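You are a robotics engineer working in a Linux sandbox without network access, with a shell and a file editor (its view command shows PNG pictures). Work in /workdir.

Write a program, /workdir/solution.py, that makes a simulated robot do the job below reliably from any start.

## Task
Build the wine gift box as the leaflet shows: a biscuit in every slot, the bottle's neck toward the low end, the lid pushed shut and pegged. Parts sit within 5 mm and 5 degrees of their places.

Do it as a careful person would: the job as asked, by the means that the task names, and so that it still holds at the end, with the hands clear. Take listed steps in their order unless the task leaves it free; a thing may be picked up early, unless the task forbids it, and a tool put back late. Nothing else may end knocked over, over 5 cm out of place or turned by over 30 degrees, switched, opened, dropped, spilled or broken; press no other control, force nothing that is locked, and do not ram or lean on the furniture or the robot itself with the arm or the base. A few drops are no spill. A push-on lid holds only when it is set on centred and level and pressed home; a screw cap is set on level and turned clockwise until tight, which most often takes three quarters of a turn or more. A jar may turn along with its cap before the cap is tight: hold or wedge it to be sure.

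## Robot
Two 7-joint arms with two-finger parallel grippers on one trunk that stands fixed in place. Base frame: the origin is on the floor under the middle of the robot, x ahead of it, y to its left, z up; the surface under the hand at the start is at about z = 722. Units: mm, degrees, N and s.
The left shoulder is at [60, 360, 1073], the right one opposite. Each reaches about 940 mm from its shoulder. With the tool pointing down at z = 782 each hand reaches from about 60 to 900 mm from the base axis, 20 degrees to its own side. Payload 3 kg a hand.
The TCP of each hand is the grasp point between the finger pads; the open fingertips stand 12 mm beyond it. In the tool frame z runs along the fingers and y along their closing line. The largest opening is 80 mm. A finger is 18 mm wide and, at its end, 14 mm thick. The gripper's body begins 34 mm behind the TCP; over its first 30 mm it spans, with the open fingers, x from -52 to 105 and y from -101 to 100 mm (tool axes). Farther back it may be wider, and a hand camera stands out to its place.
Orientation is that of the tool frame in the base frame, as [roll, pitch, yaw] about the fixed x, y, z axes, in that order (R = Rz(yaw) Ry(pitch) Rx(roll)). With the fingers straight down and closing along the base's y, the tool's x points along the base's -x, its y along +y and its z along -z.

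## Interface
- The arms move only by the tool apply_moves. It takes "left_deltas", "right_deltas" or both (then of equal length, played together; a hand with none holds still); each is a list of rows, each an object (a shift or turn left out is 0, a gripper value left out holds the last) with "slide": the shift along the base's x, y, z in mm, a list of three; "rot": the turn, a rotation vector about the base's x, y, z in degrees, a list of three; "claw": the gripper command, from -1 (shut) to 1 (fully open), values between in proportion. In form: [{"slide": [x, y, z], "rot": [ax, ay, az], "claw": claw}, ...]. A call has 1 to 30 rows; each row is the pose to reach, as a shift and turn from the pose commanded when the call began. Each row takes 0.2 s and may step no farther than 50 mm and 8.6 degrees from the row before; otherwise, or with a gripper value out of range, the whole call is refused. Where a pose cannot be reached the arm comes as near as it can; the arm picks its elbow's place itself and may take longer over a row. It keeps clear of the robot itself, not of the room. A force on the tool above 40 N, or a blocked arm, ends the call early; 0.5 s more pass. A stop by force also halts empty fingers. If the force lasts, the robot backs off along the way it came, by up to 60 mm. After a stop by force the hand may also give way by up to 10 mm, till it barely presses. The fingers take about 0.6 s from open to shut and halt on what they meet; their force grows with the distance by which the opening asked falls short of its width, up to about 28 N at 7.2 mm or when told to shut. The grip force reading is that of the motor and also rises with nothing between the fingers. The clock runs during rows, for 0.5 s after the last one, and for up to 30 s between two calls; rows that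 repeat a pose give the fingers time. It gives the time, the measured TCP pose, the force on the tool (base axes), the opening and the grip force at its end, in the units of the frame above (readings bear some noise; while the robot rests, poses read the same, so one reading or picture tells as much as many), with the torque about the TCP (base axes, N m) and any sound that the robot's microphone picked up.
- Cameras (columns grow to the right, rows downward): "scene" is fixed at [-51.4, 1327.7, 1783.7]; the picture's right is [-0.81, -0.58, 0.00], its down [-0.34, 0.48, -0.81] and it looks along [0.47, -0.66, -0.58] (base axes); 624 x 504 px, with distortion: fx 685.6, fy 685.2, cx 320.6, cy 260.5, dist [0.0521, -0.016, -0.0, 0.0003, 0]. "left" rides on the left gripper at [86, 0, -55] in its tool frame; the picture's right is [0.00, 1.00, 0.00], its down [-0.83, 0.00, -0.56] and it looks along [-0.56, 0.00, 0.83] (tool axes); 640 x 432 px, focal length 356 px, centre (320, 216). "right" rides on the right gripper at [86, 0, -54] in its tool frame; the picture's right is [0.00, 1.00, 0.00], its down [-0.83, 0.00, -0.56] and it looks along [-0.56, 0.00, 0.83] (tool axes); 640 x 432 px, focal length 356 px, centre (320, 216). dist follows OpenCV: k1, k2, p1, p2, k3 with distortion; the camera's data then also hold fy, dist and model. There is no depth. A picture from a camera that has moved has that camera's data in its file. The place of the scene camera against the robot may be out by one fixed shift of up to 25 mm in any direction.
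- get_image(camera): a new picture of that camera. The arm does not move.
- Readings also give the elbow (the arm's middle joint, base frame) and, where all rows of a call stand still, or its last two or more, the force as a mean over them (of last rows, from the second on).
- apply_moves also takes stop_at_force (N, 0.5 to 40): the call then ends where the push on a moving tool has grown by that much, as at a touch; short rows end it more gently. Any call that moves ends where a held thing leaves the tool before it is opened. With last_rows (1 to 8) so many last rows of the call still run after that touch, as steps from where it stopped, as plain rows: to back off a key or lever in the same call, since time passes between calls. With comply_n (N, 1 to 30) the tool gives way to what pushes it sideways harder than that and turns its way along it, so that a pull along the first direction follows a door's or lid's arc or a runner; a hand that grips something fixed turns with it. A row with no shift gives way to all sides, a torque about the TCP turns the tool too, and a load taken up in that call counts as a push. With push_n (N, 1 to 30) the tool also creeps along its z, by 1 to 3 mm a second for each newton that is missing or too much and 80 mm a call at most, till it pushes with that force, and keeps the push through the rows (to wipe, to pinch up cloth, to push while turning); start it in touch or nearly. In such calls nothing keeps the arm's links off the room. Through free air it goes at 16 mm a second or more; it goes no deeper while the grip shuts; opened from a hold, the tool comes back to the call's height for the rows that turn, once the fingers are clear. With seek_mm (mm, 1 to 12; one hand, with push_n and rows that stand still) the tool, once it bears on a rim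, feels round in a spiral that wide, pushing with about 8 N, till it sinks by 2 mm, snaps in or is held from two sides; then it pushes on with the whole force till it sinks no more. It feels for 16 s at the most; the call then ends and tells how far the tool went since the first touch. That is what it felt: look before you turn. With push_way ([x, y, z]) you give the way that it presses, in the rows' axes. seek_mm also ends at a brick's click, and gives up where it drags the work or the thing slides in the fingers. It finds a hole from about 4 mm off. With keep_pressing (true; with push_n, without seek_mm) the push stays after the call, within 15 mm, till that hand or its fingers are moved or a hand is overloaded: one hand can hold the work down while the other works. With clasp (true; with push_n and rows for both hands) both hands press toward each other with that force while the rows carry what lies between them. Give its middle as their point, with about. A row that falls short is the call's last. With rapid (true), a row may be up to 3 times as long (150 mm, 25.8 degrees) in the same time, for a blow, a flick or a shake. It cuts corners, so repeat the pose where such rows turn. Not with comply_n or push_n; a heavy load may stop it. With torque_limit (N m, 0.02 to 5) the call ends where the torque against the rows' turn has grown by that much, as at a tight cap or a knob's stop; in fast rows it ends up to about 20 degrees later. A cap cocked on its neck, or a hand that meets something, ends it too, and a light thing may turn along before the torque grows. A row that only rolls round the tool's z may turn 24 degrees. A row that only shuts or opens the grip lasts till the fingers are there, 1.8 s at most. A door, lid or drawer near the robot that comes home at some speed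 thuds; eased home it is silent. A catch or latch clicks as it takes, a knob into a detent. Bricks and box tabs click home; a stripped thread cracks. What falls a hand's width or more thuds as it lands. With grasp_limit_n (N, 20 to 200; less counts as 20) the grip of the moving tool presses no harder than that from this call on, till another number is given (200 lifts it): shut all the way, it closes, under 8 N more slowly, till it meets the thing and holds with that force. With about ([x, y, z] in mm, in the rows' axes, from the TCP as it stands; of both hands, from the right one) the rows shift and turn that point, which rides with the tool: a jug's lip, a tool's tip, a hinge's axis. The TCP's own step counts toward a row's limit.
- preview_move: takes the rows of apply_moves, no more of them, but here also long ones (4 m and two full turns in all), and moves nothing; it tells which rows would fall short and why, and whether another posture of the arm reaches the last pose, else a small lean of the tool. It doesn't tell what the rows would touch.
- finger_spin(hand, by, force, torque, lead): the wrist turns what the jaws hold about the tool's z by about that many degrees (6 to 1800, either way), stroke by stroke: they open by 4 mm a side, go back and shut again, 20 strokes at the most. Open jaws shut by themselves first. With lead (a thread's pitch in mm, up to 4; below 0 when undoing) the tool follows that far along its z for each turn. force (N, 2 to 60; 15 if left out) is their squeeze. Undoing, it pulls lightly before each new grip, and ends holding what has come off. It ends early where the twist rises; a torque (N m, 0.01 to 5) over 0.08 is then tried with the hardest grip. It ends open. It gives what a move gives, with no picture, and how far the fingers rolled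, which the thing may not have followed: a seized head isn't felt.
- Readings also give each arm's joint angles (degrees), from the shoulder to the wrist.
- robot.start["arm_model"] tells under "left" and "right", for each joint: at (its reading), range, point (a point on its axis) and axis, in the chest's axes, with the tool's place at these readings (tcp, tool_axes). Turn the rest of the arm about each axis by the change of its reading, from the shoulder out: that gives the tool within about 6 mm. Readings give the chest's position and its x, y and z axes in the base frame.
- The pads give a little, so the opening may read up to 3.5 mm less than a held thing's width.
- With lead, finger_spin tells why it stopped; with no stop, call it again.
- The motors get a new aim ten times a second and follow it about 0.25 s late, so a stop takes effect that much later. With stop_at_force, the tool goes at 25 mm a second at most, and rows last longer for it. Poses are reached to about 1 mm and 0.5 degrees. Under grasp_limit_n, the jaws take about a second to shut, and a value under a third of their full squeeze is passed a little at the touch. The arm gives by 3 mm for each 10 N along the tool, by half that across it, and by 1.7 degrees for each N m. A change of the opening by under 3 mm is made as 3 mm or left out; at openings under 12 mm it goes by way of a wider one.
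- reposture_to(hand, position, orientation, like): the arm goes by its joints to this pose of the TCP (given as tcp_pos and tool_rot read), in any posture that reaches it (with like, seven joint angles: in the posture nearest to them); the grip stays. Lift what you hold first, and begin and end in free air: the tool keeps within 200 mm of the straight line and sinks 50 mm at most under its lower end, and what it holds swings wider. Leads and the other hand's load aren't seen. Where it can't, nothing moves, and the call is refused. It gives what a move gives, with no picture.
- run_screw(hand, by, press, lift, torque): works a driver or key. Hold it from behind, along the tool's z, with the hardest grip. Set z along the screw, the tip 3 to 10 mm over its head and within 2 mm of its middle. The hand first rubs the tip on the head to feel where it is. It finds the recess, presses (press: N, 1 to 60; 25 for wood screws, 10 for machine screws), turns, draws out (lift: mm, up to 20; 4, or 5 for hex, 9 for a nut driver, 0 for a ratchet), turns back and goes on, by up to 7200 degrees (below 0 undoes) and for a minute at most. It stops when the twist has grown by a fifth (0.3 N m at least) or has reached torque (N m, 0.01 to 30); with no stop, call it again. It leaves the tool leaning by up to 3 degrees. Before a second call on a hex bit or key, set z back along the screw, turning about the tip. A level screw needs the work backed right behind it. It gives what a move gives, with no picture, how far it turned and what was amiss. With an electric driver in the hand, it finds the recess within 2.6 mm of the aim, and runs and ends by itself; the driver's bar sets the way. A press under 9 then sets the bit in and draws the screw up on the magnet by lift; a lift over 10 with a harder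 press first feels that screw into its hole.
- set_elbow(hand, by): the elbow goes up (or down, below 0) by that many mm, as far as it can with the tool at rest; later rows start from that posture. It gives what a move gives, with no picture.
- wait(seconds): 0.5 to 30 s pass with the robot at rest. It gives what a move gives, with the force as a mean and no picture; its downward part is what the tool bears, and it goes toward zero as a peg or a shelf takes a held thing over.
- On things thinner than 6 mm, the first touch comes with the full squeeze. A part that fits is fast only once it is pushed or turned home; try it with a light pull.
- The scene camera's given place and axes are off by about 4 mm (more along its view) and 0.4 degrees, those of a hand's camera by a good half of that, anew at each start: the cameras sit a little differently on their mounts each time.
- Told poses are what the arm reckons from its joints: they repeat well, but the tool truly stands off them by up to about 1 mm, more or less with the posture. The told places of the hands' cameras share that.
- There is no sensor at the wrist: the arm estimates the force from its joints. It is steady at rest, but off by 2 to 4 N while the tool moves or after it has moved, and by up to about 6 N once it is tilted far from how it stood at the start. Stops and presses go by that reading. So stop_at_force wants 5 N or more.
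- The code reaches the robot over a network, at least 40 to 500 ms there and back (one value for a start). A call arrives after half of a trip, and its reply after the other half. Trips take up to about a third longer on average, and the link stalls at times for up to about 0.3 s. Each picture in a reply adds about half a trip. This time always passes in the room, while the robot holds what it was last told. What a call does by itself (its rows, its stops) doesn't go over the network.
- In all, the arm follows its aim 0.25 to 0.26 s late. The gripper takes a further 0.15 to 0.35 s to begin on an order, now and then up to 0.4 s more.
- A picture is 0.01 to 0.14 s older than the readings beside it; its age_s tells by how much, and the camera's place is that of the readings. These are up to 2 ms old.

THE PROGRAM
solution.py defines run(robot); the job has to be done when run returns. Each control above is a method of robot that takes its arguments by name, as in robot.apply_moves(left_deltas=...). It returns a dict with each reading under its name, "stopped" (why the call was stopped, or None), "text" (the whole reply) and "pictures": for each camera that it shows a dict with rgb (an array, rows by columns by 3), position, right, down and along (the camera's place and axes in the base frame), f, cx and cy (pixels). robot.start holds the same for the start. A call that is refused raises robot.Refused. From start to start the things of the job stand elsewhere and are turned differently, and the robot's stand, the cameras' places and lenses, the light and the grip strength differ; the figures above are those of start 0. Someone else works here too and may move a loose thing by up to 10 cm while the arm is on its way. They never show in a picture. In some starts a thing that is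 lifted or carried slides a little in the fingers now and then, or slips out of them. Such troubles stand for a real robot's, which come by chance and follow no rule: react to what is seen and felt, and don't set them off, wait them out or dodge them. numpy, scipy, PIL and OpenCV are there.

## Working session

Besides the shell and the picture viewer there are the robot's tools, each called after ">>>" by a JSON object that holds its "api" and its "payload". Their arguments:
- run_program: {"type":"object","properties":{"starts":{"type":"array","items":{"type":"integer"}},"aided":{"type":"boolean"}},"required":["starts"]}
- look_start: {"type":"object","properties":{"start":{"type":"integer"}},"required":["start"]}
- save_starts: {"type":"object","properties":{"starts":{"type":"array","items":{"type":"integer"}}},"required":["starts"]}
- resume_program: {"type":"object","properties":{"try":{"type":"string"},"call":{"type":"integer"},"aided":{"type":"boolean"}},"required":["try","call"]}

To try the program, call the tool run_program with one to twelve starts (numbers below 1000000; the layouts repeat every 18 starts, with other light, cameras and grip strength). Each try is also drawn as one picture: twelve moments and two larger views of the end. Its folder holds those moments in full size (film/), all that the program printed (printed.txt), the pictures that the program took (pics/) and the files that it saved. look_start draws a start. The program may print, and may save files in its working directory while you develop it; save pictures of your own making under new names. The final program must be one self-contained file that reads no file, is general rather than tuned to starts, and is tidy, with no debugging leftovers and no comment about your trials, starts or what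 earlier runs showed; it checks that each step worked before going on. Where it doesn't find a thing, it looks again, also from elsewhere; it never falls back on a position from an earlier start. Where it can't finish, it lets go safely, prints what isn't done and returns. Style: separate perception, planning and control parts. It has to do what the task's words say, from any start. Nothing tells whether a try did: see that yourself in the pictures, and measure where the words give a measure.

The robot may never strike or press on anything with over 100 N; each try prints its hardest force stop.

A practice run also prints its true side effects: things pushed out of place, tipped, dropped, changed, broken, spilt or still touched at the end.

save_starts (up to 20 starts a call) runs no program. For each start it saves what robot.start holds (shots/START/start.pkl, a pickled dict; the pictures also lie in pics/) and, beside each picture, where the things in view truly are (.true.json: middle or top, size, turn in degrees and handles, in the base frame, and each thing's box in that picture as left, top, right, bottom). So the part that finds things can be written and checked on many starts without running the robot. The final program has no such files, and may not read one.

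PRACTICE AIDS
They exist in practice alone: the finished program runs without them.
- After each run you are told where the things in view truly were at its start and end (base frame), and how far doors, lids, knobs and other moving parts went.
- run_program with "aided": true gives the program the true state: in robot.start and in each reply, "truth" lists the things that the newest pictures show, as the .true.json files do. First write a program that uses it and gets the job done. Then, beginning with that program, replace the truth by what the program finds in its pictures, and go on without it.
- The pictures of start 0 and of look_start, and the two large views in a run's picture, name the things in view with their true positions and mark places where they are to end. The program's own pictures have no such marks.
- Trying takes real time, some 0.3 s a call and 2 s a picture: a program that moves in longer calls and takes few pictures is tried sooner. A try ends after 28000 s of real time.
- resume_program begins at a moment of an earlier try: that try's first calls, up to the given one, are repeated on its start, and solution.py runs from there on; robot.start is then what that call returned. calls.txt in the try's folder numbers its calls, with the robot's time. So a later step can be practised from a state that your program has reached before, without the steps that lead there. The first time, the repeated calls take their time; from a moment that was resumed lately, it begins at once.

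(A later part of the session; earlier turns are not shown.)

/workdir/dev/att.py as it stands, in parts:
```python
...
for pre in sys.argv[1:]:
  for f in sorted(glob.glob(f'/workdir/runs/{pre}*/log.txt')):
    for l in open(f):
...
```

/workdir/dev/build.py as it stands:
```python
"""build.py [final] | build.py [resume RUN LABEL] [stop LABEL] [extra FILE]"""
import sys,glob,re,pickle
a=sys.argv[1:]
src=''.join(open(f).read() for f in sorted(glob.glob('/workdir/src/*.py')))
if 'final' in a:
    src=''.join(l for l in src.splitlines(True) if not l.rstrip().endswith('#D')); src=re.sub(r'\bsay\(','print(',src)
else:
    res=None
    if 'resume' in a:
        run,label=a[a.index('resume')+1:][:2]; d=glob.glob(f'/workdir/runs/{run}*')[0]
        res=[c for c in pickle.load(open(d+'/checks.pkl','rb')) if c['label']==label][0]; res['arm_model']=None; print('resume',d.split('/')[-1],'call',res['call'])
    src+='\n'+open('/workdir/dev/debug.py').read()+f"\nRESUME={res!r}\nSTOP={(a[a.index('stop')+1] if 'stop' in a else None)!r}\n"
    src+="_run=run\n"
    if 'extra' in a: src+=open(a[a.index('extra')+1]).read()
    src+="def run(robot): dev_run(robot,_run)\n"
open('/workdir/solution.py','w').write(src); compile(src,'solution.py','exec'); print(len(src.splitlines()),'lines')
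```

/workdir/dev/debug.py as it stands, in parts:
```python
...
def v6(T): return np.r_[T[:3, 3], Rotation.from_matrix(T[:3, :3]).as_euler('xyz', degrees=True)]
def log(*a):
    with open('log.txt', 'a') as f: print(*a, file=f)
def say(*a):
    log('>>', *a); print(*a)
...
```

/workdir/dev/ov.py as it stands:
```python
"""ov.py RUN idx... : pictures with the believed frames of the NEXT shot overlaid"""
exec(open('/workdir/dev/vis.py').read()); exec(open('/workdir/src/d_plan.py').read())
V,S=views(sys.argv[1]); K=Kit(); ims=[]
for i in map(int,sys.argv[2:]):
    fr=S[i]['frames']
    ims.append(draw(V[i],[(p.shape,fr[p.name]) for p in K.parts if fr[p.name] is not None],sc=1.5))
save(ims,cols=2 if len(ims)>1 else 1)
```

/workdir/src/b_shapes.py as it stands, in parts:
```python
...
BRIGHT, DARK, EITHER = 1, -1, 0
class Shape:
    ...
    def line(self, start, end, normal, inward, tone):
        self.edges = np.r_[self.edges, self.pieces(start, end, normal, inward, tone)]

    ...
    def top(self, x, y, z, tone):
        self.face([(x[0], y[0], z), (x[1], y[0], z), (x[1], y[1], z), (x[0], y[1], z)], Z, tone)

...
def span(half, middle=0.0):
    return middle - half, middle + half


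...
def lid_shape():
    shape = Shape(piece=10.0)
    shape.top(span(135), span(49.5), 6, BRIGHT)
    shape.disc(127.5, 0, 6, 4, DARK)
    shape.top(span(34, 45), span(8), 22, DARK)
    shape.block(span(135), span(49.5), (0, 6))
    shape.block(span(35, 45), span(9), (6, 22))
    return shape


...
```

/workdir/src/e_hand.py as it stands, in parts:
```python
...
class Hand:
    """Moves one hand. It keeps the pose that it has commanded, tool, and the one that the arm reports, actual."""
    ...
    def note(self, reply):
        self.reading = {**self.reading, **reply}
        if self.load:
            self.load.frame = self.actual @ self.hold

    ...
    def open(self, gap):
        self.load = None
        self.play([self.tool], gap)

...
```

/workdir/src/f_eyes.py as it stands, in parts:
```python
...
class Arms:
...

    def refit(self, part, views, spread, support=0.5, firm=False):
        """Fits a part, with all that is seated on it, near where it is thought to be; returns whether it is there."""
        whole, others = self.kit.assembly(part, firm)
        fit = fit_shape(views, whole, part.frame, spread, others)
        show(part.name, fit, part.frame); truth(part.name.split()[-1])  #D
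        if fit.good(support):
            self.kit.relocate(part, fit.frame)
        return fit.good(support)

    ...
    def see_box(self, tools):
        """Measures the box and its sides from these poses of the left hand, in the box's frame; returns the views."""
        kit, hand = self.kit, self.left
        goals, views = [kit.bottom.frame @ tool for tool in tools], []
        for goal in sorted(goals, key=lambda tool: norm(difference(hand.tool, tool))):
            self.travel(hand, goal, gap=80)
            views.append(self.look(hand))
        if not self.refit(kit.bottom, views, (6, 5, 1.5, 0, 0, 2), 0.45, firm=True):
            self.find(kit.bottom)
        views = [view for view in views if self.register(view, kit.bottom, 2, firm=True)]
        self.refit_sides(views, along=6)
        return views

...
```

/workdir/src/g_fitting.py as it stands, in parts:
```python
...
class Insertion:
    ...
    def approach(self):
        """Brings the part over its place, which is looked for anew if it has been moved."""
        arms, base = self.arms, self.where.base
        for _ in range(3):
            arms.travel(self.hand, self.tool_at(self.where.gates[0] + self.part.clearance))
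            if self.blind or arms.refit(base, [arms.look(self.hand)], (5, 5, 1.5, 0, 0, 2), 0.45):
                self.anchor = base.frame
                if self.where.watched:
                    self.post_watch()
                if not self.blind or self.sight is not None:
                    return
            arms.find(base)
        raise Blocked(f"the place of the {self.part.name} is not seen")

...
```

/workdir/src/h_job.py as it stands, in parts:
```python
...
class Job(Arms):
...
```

```bash
cd /workdir && python3 dev/ov.py 025_start36 143 147; for f in runs/025*/log.txt; do sed -n '/== shut_lid/,$p' $f | grep -E "^   fit bottom" | awk '{printf "%s ", $NF}'; echo; done
```

```text
50/94 52/93 52/93 57/91 42/85 43/84 58/103 58/103 
51/91 51/91 53/91 46/88 50/90 42/84 43/84 67/105 
58/103 58/103 58/103 55/98 56/98 44/93 44/93 55/111 57/112 

66/105 69/106 57/102 57/102 49/90 49/90 64/121 57/120 

61/118 69/116 68/116 56/110 59/110 46/102 51/101 69/124 68/124 
53/95 47/95 47/95 47/92 47/94 42/83 40/82 55/105 55/105 
64/107 64/107 65/107 54/101 55/102 50/88 45/87 61/120 58/120 
62/93 60/93 49/83 50/84 29/51 30/52 61/102 
53/97 57/97 56/97 46/83 43/83 24/54 25/56 56/95 56/95 
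67/98 64/109 65/109 59/89 51/81 74/117 
```

View /tmp/m.png

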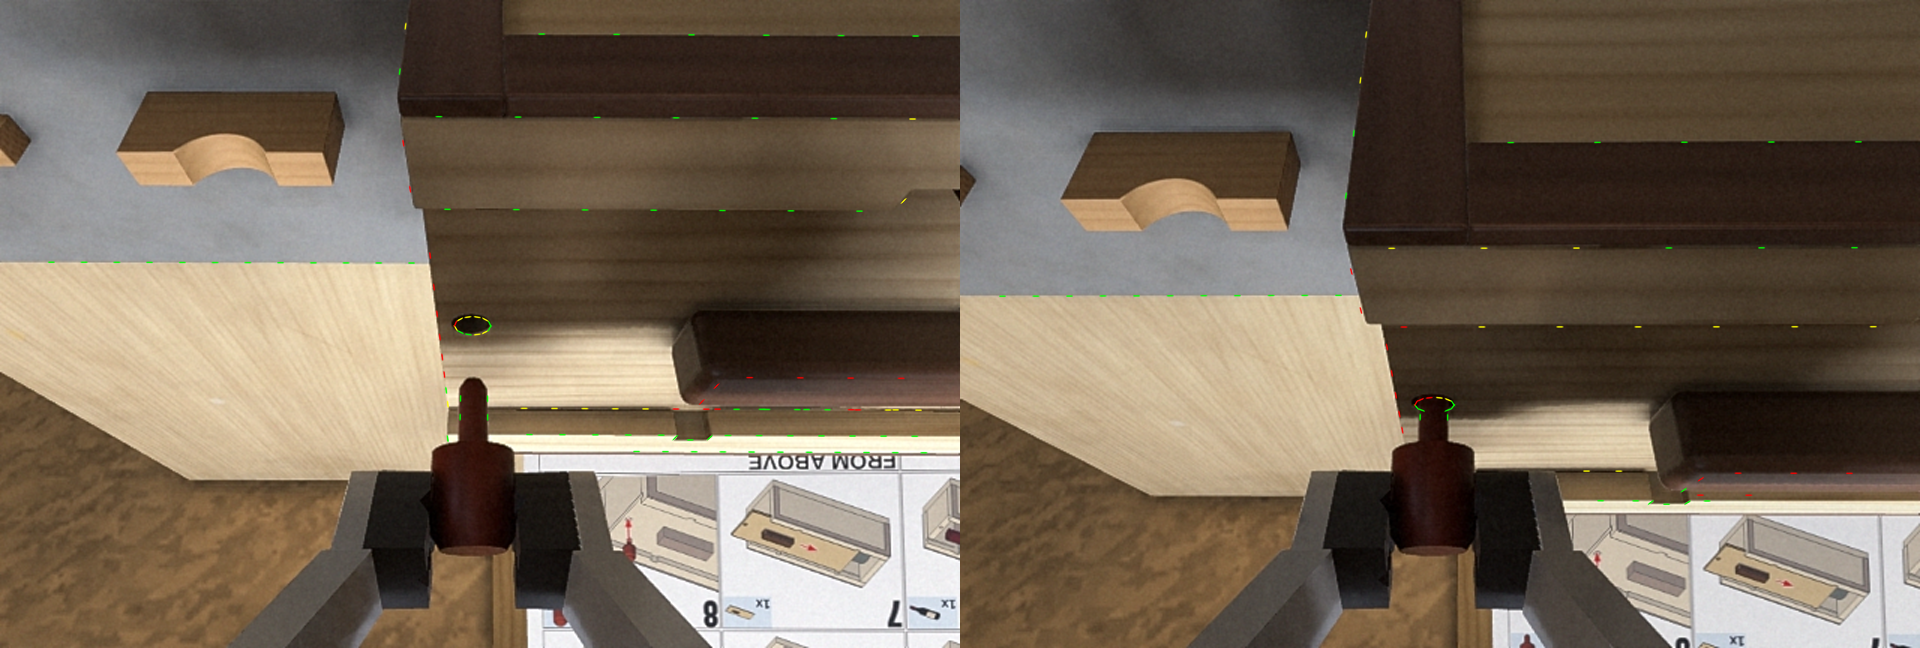

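```bash
cd /workdir && cat > dev/sup.py <<'E'
"""sup.py RUNPREFIX... : lowest supports of the fits by kind and phase"""
import sys,glob,re,numpy as np
D={}
for pre in sys.argv[1:]:
  for f in sorted(glob.glob(f'/workdir/runs/{pre}*/log.txt')):
    lab='-'
    for l in open(f):
        if l.startswith('=='): lab=re.sub(r'_\d','',l.split()[1])
        m=re.match(r'   (?:fit )?([a-z ]+?)(?: \d)? \[.* (\d+)/(\d+)$',l)
        if m: D.setdefault((m[1],lab),[]).append((int(m[2])/max(int(m[3]),1),int(m[2]),f.split('start')[1].split('/')[0]))
for (k,lab),v in D.items():
    s=np.array([x[0] for x in v]); n=np.array([x[1] for x in v])
    if s.min()<0.7 or n.min()<14: print(f"{k:18s} after {lab:10s} n={len(v):3d} support min {s.min():.2f} (s{v[s.argmin()][2]}) med {np.median(s):.2f} pieces min {n.min()} med {np.median(n):.0f}")
E
python3 dev/sup.py 025 023_start1 023_start20 023_start2[2-5]
```

```text
bottom             after -          n= 19 support min 0.65 (s26) med 0.96 pieces min 189 med 268
near side          after survey     n= 19 support min 0.68 (s35) med 0.74 pieces min 25 med 28
seated near side   after survey     n= 19 support min 0.67 (s29) med 0.71 pieces min 28 med 34
biscuit            after pull       n= 19 support min 0.92 (s29) med 1.00 pieces min 11 med 12
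held               after pull       n= 19 support min 0.50 (s26) med 1.00 pieces min 1 med 4
seated biscuit     after pull       n= 19 support min 0.69 (s26) med 0.92 pieces min 10 med 11
bottom             after biscuit    n=384 support min 0.66 (s19) med 0.88 pieces min 31 med 51
held               after biscuit    n=156 support min 0.25 (s29) med 0.77 pieces min 1 med 4
seated biscuit     after biscuit    n= 95 support min 0.62 (s35) med 0.94 pieces min 10 med 15
far side           after biscuit    n= 21 support min 0.65 (s22) med 0.72 pieces min 24 med 28
near side          after far_side   n= 19 support min 0.62 (s18) med 0.67 pieces min 23 med 26
held               after far_side   n= 69 support min 0.39 (s35) med 0.63 pieces min 44 med 74
seated near side   after far_side   n= 19 support min 0.68 (s25) med 0.74 pieces min 111 med 125
tall end           after square     n= 19 support min 0.64 (s20) med 0.71 pieces min 36 med 40
bottom             after square     n=141 support min 0.50 (s19) med 0.81 pieces min 27 med 107
register           after square     n=119 support min 0.51 (s32) med 0.84 pieces min 83 med 140
far side           after square     n=100 support min 0.63 (s32) med 0.90 pieces min 86 med 162
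held               after square     n=100 support min 0.58 (s25) med 0.78 pieces min 30 med 64
seated tall end    after square     n= 19 support min 0.55 (s32) med 0.73 pieces min 53 med 65
low end            after tall_end   n= 21 support min 0.58 (s20) med 0.66 pieces min 37 med 42
bottom             after tall_end   n=138 support min 0.49 (s24) med 0.83 pieces min 21 med 90
register           after tall_end   n=114 support min 0.69 (s32) med 0.85 pieces min 69 med 138
far side           after tall_end   n= 95 support min 0.70 (s20) med 0.94 pieces min 25 med 129
near side          after tall_end   n= 95 support min 0.63 (s28) med 0.78 pieces min 40 med 62
held               after tall_end   n= 95 support min 0.66 (s35) med 0.80 pieces min 44 med 66
seated low end     after tall_end   n= 19 support min 0.55 (s35) med 0.66 pieces min 56 med 78
bottom             after low_end    n=133 support min 0.63 (s28) med 0.81 pieces min 109 med 191
bottom             after body_yoke  n=143 support min 0.47 (s24) med 0.83 pieces min 107 med 222
register           after body_yoke  n=123 support min 0.63 (s24) med 0.82 pieces min 190 med 243
bottle             after neck_yoke  n= 19 support min 0.65 (s36) med 0.73 pieces min 24 med 27
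bottom             after neck_yoke  n=105 support min 0.12 (s29) med 0.75 pieces min 4 med 30
held               after neck_yoke  n= 54 support min 0.50 (s35) med 0.69 pieces min 26 med 37
lid                after bottle     n= 68 support min 0.56 (s20) med 0.85 pieces min 30 med 56
bottom             after bottle     n= 51 support min 0.59 (s27) med 0.81 pieces min 111 med 248
register           after bottle     n=102 support min 0.53 (s24) med 0.82 pieces min 73 med 150
far side           after bottle     n= 51 support min 0.67 (s25) med 0.85 pieces min 77 med 116
near side          after bottle     n= 51 support min 0.63 (s24) med 0.85 pieces min 97 med 138
bottom             after start_lid  n= 27 support min 0.59 (s28) med 0.69 pieces min 72 med 229
register           after start_lid  n= 54 support min 0.62 (s24) med 0.71 pieces min 68 med 119
far side           after start_lid  n= 27 support min 0.64 (s26) med 0.73 pieces min 74 med 86
near side          after start_lid  n= 27 support min 0.65 (s24) med 0.75 pieces min 86 med 99
lid                after start_lid  n= 27 support min 0.44 (s27) med 0.70 pieces min 29 med 49
bottom             after shut_lid   n=200 support min 0.41 (s18) med 0.54 pieces min 19 med 49
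register           after shut_lid   n=101 support min 0.61 (s18) med 0.73 pieces min 127 med 182
held               after shut_lid   n= 84 support min 0.67 (s18) med 1.00 pieces min 2 med 15
find bottom        after neck_yoke  n=  8 support min 0.37 (s29) med 0.46 pieces min 279 med 343
board              after survey     n=  5 support min 0.56 (s20) med 0.65 pieces min 14 med 19
held               after survey     n=  1 support min 0.83 (s20) med 0.83 pieces min 10 med 10
seated peg         after survey     n=  1 support min 0.60 (s20) med 0.60 pieces min 12 med 12
```

```bash
cd /workdir && python3 - <<'E'
def sub(f,a,b,n=1):
    s=open(f).read(); assert s.count(a)>=1,(f,a); open(f,'w').write(s.replace(a,b) if n==0 else s.replace(a,b,n))
sub('src/g_fitting.py','(5, 5, 1.5, 0, 0, 2), 0.45):','(5, 5, 1.5, 0, 0, 2), 0.38):')
sub('src/f_eyes.py','def refit(self, part, views, spread, support=0.5, firm=False):','def refit(self, part, views, spread, support=0.45, firm=False):')
sub('src/f_eyes.py','(6, 5, 1.5, 0, 0, 2), 0.45, firm=True)','(6, 5, 1.5, 0, 0, 2), firm=True)')
sub('src/b_shapes.py','''    shape.top(span(135), span(49.5), 6, BRIGHT)
''','''    shape.line((135, -49.5, 6), (135, 49.5, 6), Z, -X, EITHER)
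    shape.line((-135, -49.5, 6), (-135, 49.5, 6), Z, X, BRIGHT)
    for way in (-1, 1):
        shape.line((-135, way * 49.5, 6), (135, way * 49.5, 6), Z, -way * Y, BRIGHT)
''')
E
cat > dev/x_drop.py <<'E'
import zlib as _z
_PLAN = {}
_jinit = Job.__init__
def _init(job, robot):
    global STOP
    rng = np.random.default_rng(_z.crc32(np.asarray(robot.start['pictures']['left']['rgb']).tobytes()))
    names, STOP = _GROUPS[rng.integers(len(_GROUPS))]
    for n in names: _PLAN.setdefault(n, []).append(round(rng.uniform(*_WHEN), 1))
    say('plan', _PLAN); _jinit(job, robot)
Job.__init__ = _init
_play = Hand.play
_close = Hand.close_on
def _close_on(h, part, grip):
    r = _close(h, part, grip)
    h.left_s = _PLAN[part.name].pop(0) if r and _PLAN.get(part.name) and not getattr(h, 'just', None) is part else None
    h.just = None
    return r
Hand.close_on = _close_on
def _dplay(h, frames, gap=None, **o):
    p = h.load
    if p and getattr(h, 'left_s', None) is not None and not o:
        k = max(int(h.left_s / 0.2), 0)
        if k < len(frames):
            h.left_s = None; h.just = p
            rows = h.rows(frames[:k + 4]); rows[k]['claw'] = (p.width + 5) / 40 - 1
            h.note(h.robot.apply_moves(**{h.name + '_deltas': rows})); h.tool = h.actual
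            log('   DROP', p.name, v6(p.frame))
            return _play(h, [h.tool], 0.0)
        h.left_s -= 0.2 * len(frames) + 0.5
    return _play(h, frames, gap, **o)
Hand.play = _dplay
_WHEN = (1.5, 6)
_GROUPS = [([f'biscuit {k}' for k in range(1, 7)], 'biscuit_6'),
           (['far side', 'near side', 'near side', 'tall end', 'low end'], 'low_end'),
           (['tall end', 'low end', 'body yoke', 'neck yoke', 'bottle', 'lid', 'peg'], None),
           (['bottle', 'lid', 'peg'], None)]
E
python3 dev/build.py extra dev/x_drop.py
```

```text
1858 lines
```

>>> {"api": "run_program", "payload": {"starts": [38,39,40,41,42,43,44,45,46,47,48,49], "aided": true}}

```text
start 38: the program ran to its end; ended at 697 s after 345 calls; force stops 0; side effects: none; picture: runs/026_start38/film.png
truly, at the start (base frame, mm): beech biscuit middle [675.0, 305.0, 749.0], turned 0.0 degrees; beech biscuit middle [675.0, 271.0, 749.0], turned 0.0 degrees; beech biscuit middle [675.0, 237.0, 749.0], turned 0.0 degrees; beech biscuit middle [675.0, 203.0, 749.0], turned 0.0 degrees; beech biscuit middle [675.0, 169.0, 749.0], turned 0.0 degrees; beech biscuit middle [675.0, 135.0, 749.0], turned 0.0 degrees; trimmed box side middle [725.0, 384.0, 779.0], turned 0.0 degrees; trimmed box side middle [725.0, 439.0, 779.0], turned 0.0 degrees; tall box end middle [650.0, 498.0, 779.0], turned 0.0 degrees; low box end middle [800.0, 498.0, 771.0], turned 0.0 degrees; walnut body yoke middle [650.0, 555.0, 754.0], turned 0.0 degrees; walnut neck yoke middle [800.0, 555.0, 761.0], turned 0.0 degrees; small wine bottle middle [725.0, -25.0, 769.0], turned 0.0 degrees; thin pine lid middle [725.0, -145.0, 759.0], turned 0.0 degrees; red lid peg middle [883.0, 151.0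, 750.0], turned 0.0 degrees
truly, at the end (base frame, mm): beech biscuit middle [724.0, 274.0, 751.0], turned 90.0 degrees; beech biscuit middle [777.0, 325.0, 751.0], turned 0.0 degrees; beech biscuit middle [723.0, 104.0, 751.0], turned -90.0 degrees; beech biscuit middle [777.0, 54.0, 751.0], turned 0.0 degrees; trimmed box side middle [654.0, 557.0, 780.0], turned -24.0 degrees; trimmed box side middle [832.0, 190.0, 797.0], turned 90.0 degrees; tall box end middle [628.0, 453.0, 751.0], turned -40.0 degrees; low box end middle [800.0, 489.0, 772.0], turned 0.0 degrees; walnut neck yoke middle [800.0, 560.0, 762.0], turned 0.0 degrees; small wine bottle middle [725.0, -25.0, 769.0], turned 0.0 degrees; thin pine lid middle [725.0, -145.0, 759.0], turned 0.0 degrees; red lid peg middle [675.0, 90.0, 751.0], turned -150.0 degrees; gift box parts board middle [725.0, 190.0, 743.0], turned -90.0 degrees
plan {'far side': [2.5], 'near side': [3.4, 5.4], 'tall end': [3.8], 'low end': [4.2]}
Trying again: the near side slipped out of the fingers.
Trying again: the far side slipped out of the fingers.
Trying again: the near side slipped out of the fingers.
The tall end is not where it should be.
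Trying again: the tall end slipped out of the fingers.
Stopped: the tall end was not found. Not done: tall_end, low_end, body_yoke, neck_yoke, bottle, start_lid, shut_lid, peg.
real 870 calls 345 pictures 83

start 39: the program ran to its end; ended at 804 s after 477 calls; force stops 0; side effects: none; picture: runs/026_start39/film.png
truly, at the start (base frame, mm): beech biscuit middle [675.0, 305.0, 749.0], turned 0.0 degrees; beech biscuit middle [675.0, 271.0, 749.0], turned 0.0 degrees; beech biscuit middle [675.0, 237.0, 749.0], turned 0.0 degrees; beech biscuit middle [675.0, 203.0, 749.0], turned 0.0 degrees; beech biscuit middle [675.0, 169.0, 749.0], turned 0.0 degrees; beech biscuit middle [675.0, 135.0, 749.0], turned 0.0 degrees; trimmed box side middle [725.0, 384.0, 779.0], turned 0.0 degrees; trimmed box side middle [725.0, 439.0, 779.0], turned 0.0 degrees; tall box end middle [650.0, 498.0, 779.0], turned 0.0 degrees; low box end middle [800.0, 498.0, 771.0], turned 0.0 degrees; walnut body yoke middle [650.0, 555.0, 754.0], turned 0.0 degrees; walnut neck yoke middle [800.0, 555.0, 761.0], turned 0.0 degrees; small wine bottle middle [725.0, -25.0, 769.0], turned 0.0 degrees; thin pine lid middle [725.0, -145.0, 759.0], turned 0.0 degrees; red lid peg middle [566.0, 148.0, 750.0], turned -95.0 degrees
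truly, at the end (base frame, mm): trimmed box side middle [723.0, 189.0, 797.0], turned -89.0 degrees; trimmed box side middle [833.0, 190.0, 797.0], turned 90.0 degrees; tall box end middle [778.0, 325.0, 797.0], turned 0.0 degrees; low box end middle [779.0, 54.0, 789.0], turned 0.0 degrees; walnut body yoke middle [778.0, 262.0, 772.0], turned 0.0 degrees; walnut neck yoke middle [778.0, 118.0, 779.0], turned 0.0 degrees; small wine bottle middle [778.0, 189.0, 793.0], turned -90.0 degrees; thin pine lid middle [725.0, -144.0, 759.0], turned 0.0 degrees; red lid peg middle [566.0, 148.0, 750.0], turned -95.0 degrees; gift box parts board middle [725.0, 190.0, 743.0], turned -90.0 degrees
plan {'bottle': [4.9], 'lid': [3.4], 'peg': [5.2]}
Trying again: the bottle slipped out of the fingers.
Trying again: the lid slipped out of the fingers.
Stopped: there is no way to take the lid. Not done: start_lid, shut_lid, peg.
real 994 calls 477 pictures 144

start 40: the program ran to its end; ended at 547 s after 185 calls; force stops 0; side effects: none; picture: runs/026_start40/film.png
truly, at the start (base frame, mm): beech biscuit middle [675.0, 305.0, 749.0], turned 0.0 degrees; beech biscuit middle [675.0, 271.0, 749.0], turned 0.0 degrees; beech biscuit middle [675.0, 237.0, 749.0], turned 0.0 degrees; beech biscuit middle [675.0, 203.0, 749.0], turned 0.0 degrees; beech biscuit middle [675.0, 169.0, 749.0], turned 0.0 degrees; beech biscuit middle [675.0, 135.0, 749.0], turned 0.0 degrees; trimmed box side middle [725.0, 384.0, 779.0], turned 0.0 degrees; trimmed box side middle [725.0, 439.0, 779.0], turned 0.0 degrees; tall box end middle [650.0, 498.0, 779.0], turned 0.0 degrees; low box end middle [800.0, 498.0, 771.0], turned 0.0 degrees; walnut body yoke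 middle [650.0, 555.0, 754.0], turned 0.0 degrees; walnut neck yoke middle [800.0, 555.0, 761.0], turned 0.0 degrees; small wine bottle middle [725.0, -25.0, 769.0], turned 0.0 degrees; thin pine lid middle [725.0, -145.0, 759.0], turned 0.0 degrees; red lid peg middle [561.0, 213.0, 738.0], turned -6.0 degrees; gift box parts board middle [725.0, 190.0, 743.0], turned -90.0 degrees
truly, at the end (base frame, mm): beech biscuit middle [675.0, 305.0, 749.0], turned 0.0 degrees; beech biscuit middle [675.0, 271.0, 749.0], turned 0.0 degrees; beech biscuit middle [675.0, 237.0, 749.0], turned 0.0 degrees; beech biscuit middle [675.0, 203.0, 749.0], turned 0.0 degrees; trimmed box side middle [712.0, 549.0, 775.0], turned 1.0 degrees; trimmed box side middle [725.0, 439.0, 779.0], turned 0.0 degrees; tall box end middle [650.0, 498.0, 779.0], turned 0.0 degrees; low box end middle [800.0, 498.0, 771.0], turned 0.0 degrees; walnut neck yoke middle [800.0, 593.0, 738.0], turned 0.0 degrees; small wine bottle middle [725.0, -25.0, 769.0], turned 0.0 degrees; thin pine lid middle [725.0, -145.0, 759.0], turned 0.0 degrees; red lid peg middle [561.0, 213.0, 738.0], turned -6.0 degrees; gift box parts board middle [725.0, 190.0, 743.0], turned -90.0 degrees
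plan {'far side': [4.8], 'near side': [5.9, 5.8], 'tall end': [3.8], 'low end': [1.6]}
Trying again: the near side slipped out of the fingers.
Trying again: the left hand was stopped: out of reach.
Trying again: the left hand was stopped: out of reach.
The near side is not where it should be.
The near side is not where it should be.
Trying again: the left hand was stopped: out of reach.
Stopped: the near side could not be put in its place. Not done: clear, pull, biscuit_1, biscuit_2, biscuit_3, biscuit_4, biscuit_5, biscuit_6, far_side, near_side, square, tall_end, low_end, body_yoke, neck_yoke, bottle, start_lid, shut_lid, peg.
real 777 calls 185 pictures 47

start 41: the program ran to its end; ended at 214 s after 123 calls; force stops 0; side effects: none; picture: runs/026_start41/film.png
truly, at the start (base frame, mm): beech biscuit middle [675.0, 305.0, 749.0], turned 0.0 degrees; beech biscuit middle [675.0, 271.0, 749.0], turned 0.0 degrees; beech biscuit middle [675.0, 237.0, 749.0], turned 0.0 degrees; beech biscuit middle [675.0, 203.0, 749.0], turned 0.0 degrees; beech biscuit middle [675.0, 169.0, 749.0], turned 0.0 degrees; beech biscuit middle [675.0, 135.0, 749.0], turned 0.0 degrees; trimmed box side middle [725.0, 384.0, 779.0], turned 0.0 degrees; trimmed box side middle [725.0, 439.0, 779.0], turned 0.0 degrees; tall box end middle [650.0, 498.0, 779.0], turned 0.0 degrees; low box end middle [800.0, 498.0, 771.0], turned 0.0 degrees; walnut body yoke middle [650.0, 555.0, 754.0], turned 0.0 degrees; walnut neck yoke middle [800.0, 555.0, 761.0], turned 0.0 degrees; small wine bottle middle [725.0, -25.0, 769.0], turned 0.0 degrees; thin pine lid middle [725.0, -145.0, 759.0], turned 0.0 degrees; red lid peg middle [594.0, 239.0, 750.0], turned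 -139.0 degrees; gift box parts board middle [725.0, 190.0, 743.0], turned -90.0 degrees
truly, at the end (base frame, mm): beech biscuit middle [675.0, 305.0, 749.0], turned 0.0 degrees; beech biscuit middle [675.0, 271.0, 749.0], turned 0.0 degrees; beech biscuit middle [675.0, 237.0, 749.0], turned 0.0 degrees; beech biscuit middle [675.0, 203.0, 749.0], turned 0.0 degrees; beech biscuit middle [765.0, 50.0, 754.0], turned -5.0 degrees; beech biscuit middle [832.0, 105.0, 751.0], turned -90.0 degrees; trimmed box side middle [681.0, 668.0, 767.0], turned 0.0 degrees; trimmed box side middle [725.0, 439.0, 779.0], turned 0.0 degrees; tall box end middle [650.0, 498.0, 779.0], turned 0.0 degrees; low box end middle [800.0, 498.0, 771.0], turned 0.0 degrees; walnut body yoke middle [650.0, 555.0, 754.0], turned 0.0 degrees; walnut neck yoke middle [800.0, 555.0, 761.0], turned 0.0 degrees; small wine bottle middle [725.0, -25.0, 769.0], turned 0.0 degrees; thin pine lid middle [725.0, -145.0, 759.0], turned 0.0 degrees; red lid peg middle [594.0, 239.0, 750.0], turned -139.0 degrees; gift box parts board middle [725.0, 190.0, 743.0], turned -90.0 degrees
plan {'biscuit 1': [1.6], 'biscuit 2': [5.0], 'biscuit 3': [2.1], 'biscuit 4': [3.3], 'biscuit 5': [2.6], 'biscuit 6': [4.3]}
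Trying again: the biscuit 1 slipped out of the fingers.
Trying again: the biscuit 2 slipped out of the fingers.
Stopped: there is no way to take the biscuit 2. Not done: biscuit_2, biscuit_3, biscuit_4, biscuit_5, biscuit_6, far_side, near_side, square, tall_end, low_end, body_yoke, neck_yoke, bottle, start_lid, shut_lid, peg.
real 304 calls 123 pictures 29

start 42: the program ran to its end; ended at 221 s after 121 calls; force stops 0; side effects: none; picture: runs/026_start42/film.png
truly, at the start (base frame, mm): beech biscuit middle [675.0, 305.0, 749.0], turned 0.0 degrees; beech biscuit middle [675.0, 271.0, 749.0], turned 0.0 degrees; beech biscuit middle [675.0, 237.0, 749.0], turned 0.0 degrees; beech biscuit middle [675.0, 203.0, 749.0], turned 0.0 degrees; beech biscuit middle [675.0, 169.0, 749.0], turned 0.0 degrees; beech biscuit middle [675.0, 135.0, 749.0], turned 0.0 degrees; trimmed box side middle [725.0, 384.0, 779.0], turned 0.0 degrees; trimmed box side middle [725.0, 439.0, 779.0], turned 0.0 degrees; tall box end middle [650.0, 498.0, 779.0], turned 0.0 degrees; low box end middle [800.0, 498.0, 771.0], turned 0.0 degrees; walnut body yoke middle [650.0, 555.0, 754.0], turned 0.0 degrees; walnut neck yoke middle [800.0, 555.0, 761.0], turned 0.0 degrees; small wine bottle middle [725.0, -25.0, 769.0], turned 0.0 degrees; thin pine lid middle [725.0, -145.0, 759.0], turned 0.0 degrees; red lid peg middle [619.0, 156.0, 750.0], turned -57.0 degrees; gift box parts board middle [725.0, 190.0, 743.0], turned -90.0 degrees
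truly, at the end (base frame, mm): beech biscuit middle [675.0, 305.0, 749.0], turned 0.0 degrees; beech biscuit middle [675.0, 271.0, 749.0], turned 0.0 degrees; beech biscuit middle [675.0, 237.0, 749.0], turned 0.0 degrees; beech biscuit middle [675.0, 203.0, 749.0], turned 0.0 degrees; beech biscuit middle [675.0, 169.0, 749.0], turned 0.0 degrees; beech biscuit middle [706.0, 115.0, 753.0], turned -23.0 degrees; trimmed box side middle [679.0, 669.0, 767.0], turned 0.0 degrees; trimmed box side middle [725.0, 438.0, 779.0], turned 0.0 degrees; tall box end middle [650.0, 498.0, 779.0], turned 0.0 degrees; low box end middle [800.0, 498.0, 771.0], turned 0.0 degrees; walnut body yoke middle [650.0, 555.0, 754.0], turned 0.0 degrees; walnut neck yoke middle [800.0, 555.0, 761.0], turned 0.0 degrees; small wine bottle middle [725.0, -25.0, 769.0], turned 0.0 degrees; thin pine lid middle [725.0, -145.0, 759.0], turned 0.0 degrees; red lid peg middle [619.0, 156.0, 750.0], turned -57.0 degrees; gift box parts board middle [725.0, 190.0, 743.0], turned -90.0 degrees
plan {'biscuit 1': [3.1], 'biscuit 2': [3.5], 'biscuit 3': [2.9], 'biscuit 4': [4.0], 'biscuit 5': [1.8], 'biscuit 6': [4.7]}
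Trying again: the biscuit 1 slipped out of the fingers.
The biscuit 1 is not where it should be.
The biscuit 1 is not where it should be.
Stopped: there is no way to take the biscuit 1. Not done: biscuit_1, biscuit_2, biscuit_3, biscuit_4, biscuit_5, biscuit_6, far_side, near_side, square, tall_end, low_end, body_yoke, neck_yoke, bottle, start_lid, shut_lid, peg.
real 311 calls 121 pictures 29

start 43: the program ran to its end; ended at 824 s after 505 calls; force stops 0; side effects: none; picture: runs/026_start43/film.png
truly, at the start (base frame, mm): beech biscuit middle [675.0, 305.0, 749.0], turned 0.0 degrees; beech biscuit middle [675.0, 271.0, 749.0], turned 0.0 degrees; beech biscuit middle [675.0, 237.0, 749.0], turned 0.0 degrees; beech biscuit middle [675.0, 203.0, 749.0], turned 0.0 degrees; beech biscuit middle [675.0, 169.0, 749.0], turned 0.0 degrees; beech biscuit middle [675.0, 135.0, 749.0], turned 0.0 degrees; trimmed box side middle [725.0, 384.0, 779.0], turned 0.0 degrees; trimmed box side middle [725.0, 439.0, 779.0], turned 0.0 degrees; tall box end middle [650.0, 498.0, 779.0], turned 0.0 degrees; low box end middle [800.0, 498.0, 771.0], turned 0.0 degrees; walnut body yoke middle [650.0, 555.0, 754.0], turned 0.0 degrees; walnut neck yoke middle [800.0, 555.0, 761.0], turned 0.0 degrees; small wine bottle middle [725.0, -25.0, 769.0], turned 0.0 degrees; thin pine lid middle [725.0, -145.0, 759.0], turned 0.0 degrees; red lid peg middle [560.0, 193.0, 738.0], turned -136.0 degrees; plywood offcut middle [102.0, 850.0, 749.0], turned 3.0 degrees
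truly, at the end (base frame, mm): trimmed box side middle [723.0, 192.0, 797.0], turned -90.0 degrees; trimmed box side middle [834.0, 198.0, 797.0], turned 90.0 degrees; tall box end middle [779.0, 325.0, 797.0], turned 0.0 degrees; low box end middle [779.0, 55.0, 789.0], turned 0.0 degrees; walnut body yoke middle [779.0, 267.0, 772.0], turned 4.0 degrees; walnut neck yoke middle [778.0, 123.0, 779.0], turned 4.0 degrees; small wine bottle middle [725.0, -25.0, 769.0], turned 0.0 degrees; thin pine lid middle [725.0, -145.0, 759.0], turned 0.0 degrees; red lid peg middle [560.0, 193.0, 738.0], turned -136.0 degrees; gift box parts board middle [725.0, 190.0, 743.0], turned -90.0 degrees
plan {'bottle': [4.1], 'lid': [5.5], 'peg': [1.9]}
Trying again: the tall end slipped out of the fingers.
Stopped: there is no way to take the bottle. Not done: bottle, start_lid, shut_lid, peg.
real 1223 calls 505 pictures 160

start 44: the program ran to its end; ended at 913 s after 486 calls; force stops 0; side effects: none; picture: runs/026_start44/film.png
truly, at the start (base frame, mm): beech biscuit middle [675.0, 305.0, 749.0], turned 0.0 degrees; beech biscuit middle [675.0, 271.0, 749.0], turned 0.0 degrees; beech biscuit middle [675.0, 237.0, 749.0], turned 0.0 degrees; beech biscuit middle [675.0, 203.0, 749.0], turned 0.0 degrees; beech biscuit middle [675.0, 169.0, 749.0], turned 0.0 degrees; beech biscuit middle [675.0, 135.0, 749.0], turned 0.0 degrees; trimmed box side middle [725.0, 384.0, 779.0], turned 0.0 degrees; trimmed box side middle [725.0, 439.0, 779.0], turned 0.0 degrees; tall box end middle [650.0, 498.0, 779.0], turned 0.0 degrees; low box end middle [800.0, 498.0, 771.0], turned 0.0 degrees; walnut body yoke middle [650.0, 555.0, 754.0], turned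 0.0 degrees; walnut neck yoke middle [800.0, 555.0, 761.0], turned 0.0 degrees; small wine bottle middle [725.0, -25.0, 769.0], turned 0.0 degrees; thin pine lid middle [725.0, -145.0, 759.0], turned 0.0 degrees; red lid peg middle [567.0, 125.0, 750.0], turned -17.0 degrees; gift box parts board middle [725.0, 190.0, 743.0], turned -90.0 degrees
truly, at the end (base frame, mm): trimmed box side middle [723.0, 190.0, 797.0], turned -90.0 degrees; trimmed box side middle [833.0, 189.0, 797.0], turned 90.0 degrees; tall box end middle [777.0, 325.0, 797.0], turned 0.0 degrees; low box end middle [779.0, 54.0, 789.0], turned 0.0 degrees; walnut body yoke middle [777.0, 261.0, 772.0], turned 0.0 degrees; walnut neck yoke middle [779.0, 118.0, 779.0], turned 0.0 degrees; small wine bottle middle [778.0, 188.0, 793.0], turned -89.0 degrees; thin pine lid middle [726.0, -132.0, 760.0], turned -17.0 degrees; red lid peg middle [567.0, 125.0, 750.0], turned -17.0 degrees; gift box parts board middle [725.0, 190.0, 743.0], turned -90.0 degrees
plan {'bottle': [1.9], 'lid': [4.2], 'peg': [5.7]}
Trying again: the bottle slipped out of the fingers.
Trying again: the lid slipped out of the fingers.
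Stopped: the lid was not found. Not done: start_lid, shut_lid, peg.
real 1170 calls 486 pictures 144

start 45: the program ran to its end; ended at 889 s after 529 calls; force stops 0; side effects: none; picture: runs/026_start45/film.png
truly, at the start (base frame, mm): beech biscuit middle [675.0, 305.0, 749.0], turned 0.0 degrees; beech biscuit middle [675.0, 271.0, 749.0], turned 0.0 degrees; beech biscuit middle [675.0, 237.0, 749.0], turned 0.0 degrees; beech biscuit middle [675.0, 203.0, 749.0], turned 0.0 degrees; beech biscuit middle [675.0, 169.0, 749.0], turned 0.0 degrees; beech biscuit middle [675.0, 135.0, 749.0], turned 0.0 degrees; trimmed box side middle [725.0, 384.0, 779.0], turned 0.0 degrees; trimmed box side middle [725.0, 439.0, 779.0], turned 0.0 degrees; tall box end middle [650.0, 498.0, 779.0], turned 0.0 degrees; low box end middle [800.0, 498.0, 771.0], turned 0.0 degrees; walnut body yoke middle [650.0, 555.0, 754.0], turned 0.0 degrees; walnut neck yoke middle [800.0, 555.0, 761.0], turned 0.0 degrees; small wine bottle middle [725.0, -25.0, 769.0], turned 0.0 degrees; thin pine lid middle [725.0, -145.0, 759.0], turned 0.0 degrees; red lid peg middle [625.0, 122.0, 750.0], turned 6.0 degrees
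truly, at the end (base frame, mm): trimmed box side middle [723.0, 192.0, 797.0], turned -90.0 degrees; trimmed box side middle [833.0, 190.0, 797.0], turned 90.0 degrees; tall box end middle [779.0, 326.0, 797.0], turned 0.0 degrees; low box end middle [778.0, 55.0, 789.0], turned 0.0 degrees; walnut body yoke middle [779.0, 263.0, 772.0], turned -1.0 degrees; walnut neck yoke middle [778.0, 119.0, 779.0], turned -1.0 degrees; small wine bottle middle [778.0, 191.0, 793.0], turned -90.0 degrees; thin pine lid middle [743.0, -113.0, 761.0], turned -54.0 degrees; red lid peg middle [625.0, 122.0, 750.0], turned 6.0 degrees; gift box parts board middle [725.0, 190.0, 743.0], turned -90.0 degrees
plan {'tall end': [2.3], 'low end': [3.3], 'body yoke': [3.1], 'neck yoke': [5.3], 'bottle': [2.4], 'lid': [5.9], 'peg': [4.0]}
Trying again: the tall end slipped out of the fingers.
Trying again: the low end slipped out of the fingers.
Trying again: the body yoke slipped out of the fingers.
Trying again: the neck yoke slipped out of the fingers.
Trying again: the bottle slipped out of the fingers.
Trying again: the lid slipped out of the fingers.
Stopped: there is no way to take the lid. Not done: start_lid, shut_lid, peg.
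real 1074 calls 529 pictures 146

start 46: the program ran to its end; ended at 153 s after 64 calls; force stops 0; side effects: none; picture: runs/026_start46/film.png
truly, at the start (base frame, mm): beech biscuit middle [675.0, 305.0, 749.0], turned 0.0 degrees; beech biscuit middle [675.0, 271.0, 749.0], turned 0.0 degrees; beech biscuit middle [675.0, 237.0, 749.0], turned 0.0 degrees; beech biscuit middle [675.0, 203.0, 749.0], turned 0.0 degrees; beech biscuit middle [675.0, 169.0, 749.0], turned 0.0 degrees; beech biscuit middle [675.0, 135.0, 749.0], turned 0.0 degrees; trimmed box side middle [725.0, 384.0, 779.0], turned 0.0 degrees; trimmed box side middle [725.0, 439.0, 779.0], turned 0.0 degrees; tall box end middle [650.0, 498.0, 779.0], turned 0.0 degrees; low box end middle [800.0, 498.0, 771.0], turned 0.0 degrees; walnut body yoke middle [650.0, 555.0, 754.0], turned 0.0 degrees; walnut neck yoke middle [800.0, 555.0, 761.0], turned 0.0 degrees; small wine bottle middle [725.0, -25.0, 769.0], turned 0.0 degrees; thin pine lid middle [725.0, -145.0, 759.0], turned 0.0 degrees; red lid peg middle [575.0, 131.0, 750.0], turned -133.0 degrees
truly, at the end (base frame, mm): beech biscuit middle [675.0, 305.0, 749.0], turned 0.0 degrees; beech biscuit middle [675.0, 271.0, 749.0], turned 0.0 degrees; beech biscuit middle [675.0, 237.0, 749.0], turned 0.0 degrees; beech biscuit middle [675.0, 203.0, 749.0], turned 0.0 degrees; beech biscuit middle [675.0, 169.0, 749.0], turned 0.0 degrees; beech biscuit middle [675.0, 135.0, 749.0], turned 0.0 degrees; trimmed box side middle [722.0, 422.0, 784.0], turned 0.0 degrees; trimmed box side middle [725.0, 448.0, 780.0], turned 0.0 degrees; tall box end middle [650.0, 498.0, 779.0], turned 0.0 degrees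; low box end middle [800.0, 498.0, 771.0], turned 0.0 degrees; walnut body yoke middle [650.0, 555.0, 754.0], turned 0.0 degrees; walnut neck yoke middle [800.0, 555.0, 761.0], turned 0.0 degrees; small wine bottle middle [725.0, -25.0, 769.0], turned 0.0 degrees; thin pine lid middle [725.0, -145.0, 759.0], turned 0.0 degrees; red lid peg middle [575.0, 131.0, 750.0], turned -133.0 degrees; gift box parts board middle [725.0, 190.0, 743.0], turned -90.0 degrees
plan {'far side': [4.3], 'near side': [4.3, 3.4], 'tall end': [1.9], 'low end': [2.7]}
Trying again: the near side slipped out of the fingers.
Stopped: there is no way to take the near side. Not done: clear, pull, biscuit_1, biscuit_2, biscuit_3, biscuit_4, biscuit_5, biscuit_6, far_side, near_side, square, tall_end, low_end, body_yoke, neck_yoke, bottle, start_lid, shut_lid, peg.
real 237 calls 64 pictures 18

start 47: the program ran to its end; ended at 955 s after 526 calls; force stops 0; side effects: none; picture: runs/026_start47/film.png
truly, at the start (base frame, mm): beech biscuit middle [675.0, 305.0, 749.0], turned 0.0 degrees; beech biscuit middle [675.0, 271.0, 749.0], turned 0.0 degrees; beech biscuit middle [675.0, 237.0, 749.0], turned 0.0 degrees; beech biscuit middle [675.0, 203.0, 749.0], turned 0.0 degrees; beech biscuit middle [675.0, 169.0, 749.0], turned 0.0 degrees; beech biscuit middle [675.0, 135.0, 749.0], turned 0.0 degrees; trimmed box side middle [725.0, 384.0, 779.0], turned 0.0 degrees; trimmed box side middle [725.0, 439.0, 779.0], turned 0.0 degrees; tall box end middle [650.0, 498.0, 779.0], turned 0.0 degrees; low box end middle [800.0, 498.0, 771.0], turned 0.0 degrees; walnut body yoke middle [650.0, 555.0, 754.0], turned 0.0 degrees; walnut neck yoke middle [800.0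, 555.0, 761.0], turned 0.0 degrees; small wine bottle middle [725.0, -25.0, 769.0], turned 0.0 degrees; thin pine lid middle [725.0, -145.0, 759.0], turned 0.0 degrees; red lid peg middle [571.0, 189.0, 750.0], turned 152.0 degrees; gift box parts board middle [725.0, 190.0, 743.0], turned -90.0 degrees
truly, at the end (base frame, mm): trimmed box side middle [721.0, 191.0, 797.0], turned -90.0 degrees; trimmed box side middle [832.0, 189.0, 797.0], turned 90.0 degrees; tall box end middle [776.0, 326.0, 797.0], turned 0.0 degrees; low box end middle [777.0, 54.0, 789.0], turned 0.0 degrees; walnut body yoke middle [776.0, 262.0, 772.0], turned -2.0 degrees; walnut neck yoke middle [776.0, 118.0, 779.0], turned -1.0 degrees; small wine bottle middle [776.0, 189.0, 793.0], turned -90.0 degrees; thin pine lid middle [727.0, -144.0, 759.0], turned 0.0 degrees; red lid peg middle [571.0, 189.0, 750.0], turned 151.0 degrees; gift box parts board middle [725.0, 190.0, 743.0], turned -90.0 degrees
plan {'tall end': [2.6], 'low end': [1.8], 'body yoke': [5.4], 'neck yoke': [4.2], 'bottle': [2.1], 'lid': [3.0], 'peg': [3.9]}
Trying again: the tall end slipped out of the fingers.
Trying again: the low end slipped out of the fingers.
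Trying again: the body yoke slipped out of the fingers.
Trying again: the neck yoke slipped out of the fingers.
Trying again: the bottle slipped out of the fingers.
Trying again: the lid slipped out of the fingers.
Stopped: there is no way to take the lid. Not done: start_lid, shut_lid, peg.
real 1186 calls 526 pictures 146

start 48: the program ran to its end; ended at 525 s after 312 calls; force stops 0; side effects: none; picture: runs/026_start48/film.png
truly, at the start (base frame, mm): beech biscuit middle [675.0, 305.0, 749.0], turned 0.0 degrees; beech biscuit middle [675.0, 271.0, 749.0], turned 0.0 degrees; beech biscuit middle [675.0, 237.0, 749.0], turned 0.0 degrees; beech biscuit middle [675.0, 203.0, 749.0], turned 0.0 degrees; beech biscuit middle [675.0, 169.0, 749.0], turned 0.0 degrees; beech biscuit middle [675.0, 135.0, 749.0], turned 0.0 degrees; trimmed box side middle [725.0, 384.0, 779.0], turned 0.0 degrees; trimmed box side middle [725.0, 439.0, 779.0], turned 0.0 degrees; tall box end middle [650.0, 498.0, 779.0], turned 0.0 degrees; low box end middle [800.0, 498.0, 771.0], turned 0.0 degrees; walnut body yoke middle [650.0, 555.0, 754.0], turned 0.0 degrees; walnut neck yoke middle [800.0, 555.0, 761.0], turned 0.0 degrees; small wine bottle middle [725.0, -25.0, 769.0], turned 0.0 degrees; thin pine lid middle [725.0, -145.0, 759.0], turned 0.0 degrees; red lid peg middle [595.0, 289.0, 750.0], turned -47.0 degrees; gift box parts board middle [725.0, 190.0, 743.0], turned -90.0 degrees
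truly, at the end (base frame, mm): beech biscuit middle [777.0, 55.0, 751.0], turned -1.0 degrees; trimmed box side middle [723.0, 191.0, 797.0], turned -90.0 degrees; trimmed box side middle [833.0, 190.0, 797.0], turned 89.0 degrees; tall box end middle [779.0, 325.0, 797.0], turned 0.0 degrees; low box end middle [796.0, 410.0, 771.0], turned 0.0 degrees; walnut body yoke middle [650.0, 555.0, 754.0], turned 0.0 degrees; walnut neck yoke middle [800.0, 555.0, 761.0], turned 0.0 degrees; small wine bottle middle [725.0, -25.0, 769.0], turned 0.0 degrees; thin pine lid middle [725.0, -145.0, 759.0], turned 0.0 degrees; red lid peg middle [595.0, 289.0, 750.0], turned -47.0 degrees; gift box parts board middle [725.0, 190.0, 743.0], turned -90.0 degrees
plan {'tall end': [5.3], 'low end': [5.2], 'body yoke': [3.6], 'neck yoke': [5.3], 'bottle': [4.3], 'lid': [2.4], 'peg': [5.3]}
Trying again: the tall end slipped out of the fingers.
Trying again: the low end slipped out of the fingers.
Stopped: there is no way to take the low end. Not done: low_end, body_yoke, neck_yoke, bottle, start_lid, shut_lid, peg.
real 661 calls 312 pictures 83

start 49: the program ran to its end; ended at 837 s after 445 calls; force stops 0; side effects: none; picture: runs/026_start49/film.png
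truly, at the start (base frame, mm): beech biscuit middle [675.0, 305.0, 749.0], turned 0.0 degrees; beech biscuit middle [675.0, 271.0, 749.0], turned 0.0 degrees; beech biscuit middle [675.0, 237.0, 749.0], turned 0.0 degrees; beech biscuit middle [675.0, 203.0, 749.0], turned 0.0 degrees; beech biscuit middle [675.0, 169.0, 749.0], turned 0.0 degrees; beech biscuit middle [675.0, 135.0, 749.0], turned 0.0 degrees; trimmed box side middle [725.0, 384.0, 779.0], turned 0.0 degrees; trimmed box side middle [725.0, 439.0, 779.0], turned 0.0 degrees; tall box end middle [650.0, 498.0, 779.0], turned 0.0 degrees; low box end middle [800.0, 498.0, 771.0], turned 0.0 degrees; walnut body yoke middle [650.0, 555.0, 754.0], turned 0.0 degrees; walnut neck yoke middle [800.0, 555.0, 761.0], turned 0.0 degrees; small wine bottle middle [725.0, -25.0, 769.0], turned 0.0 degrees; thin pine lid middle [725.0, -145.0, 759.0], turned 0.0 degrees; red lid peg middle [610.0, 72.0, 750.0], turned -28.0 degrees; gift box parts board middle [725.0, 190.0, 743.0], turned -90.0 degrees
truly, at the end (base frame, mm): trimmed box side middle [722.0, 193.0, 797.0], turned -90.0 degrees; trimmed box side middle [832.0, 191.0, 797.0], turned 90.0 degrees; tall box end middle [776.0, 327.0, 797.0], turned 0.0 degrees; low box end middle [779.0, 56.0, 789.0], turned 1.0 degrees; walnut body yoke middle [777.0, 264.0, 772.0], turned -1.0 degrees; walnut neck yoke middle [778.0, 120.0, 779.0], turned -1.0 degrees; small wine bottle middle [733.0, -9.0, 776.0], turned -14.0 degrees; thin pine lid middle [725.0, -145.0, 759.0], turned 0.0 degrees; gift box parts board middle [725.0, 190.0, 743.0], turned -90.0 degrees
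plan {'bottle': [4.7], 'lid': [5.1], 'peg': [5.3]}
Trying again: the bottle slipped out of the fingers.
Stopped: there is no way to take the bottle. Not done: bottle, start_lid, shut_lid, peg.
real 1091 calls 445 pictures 134
```

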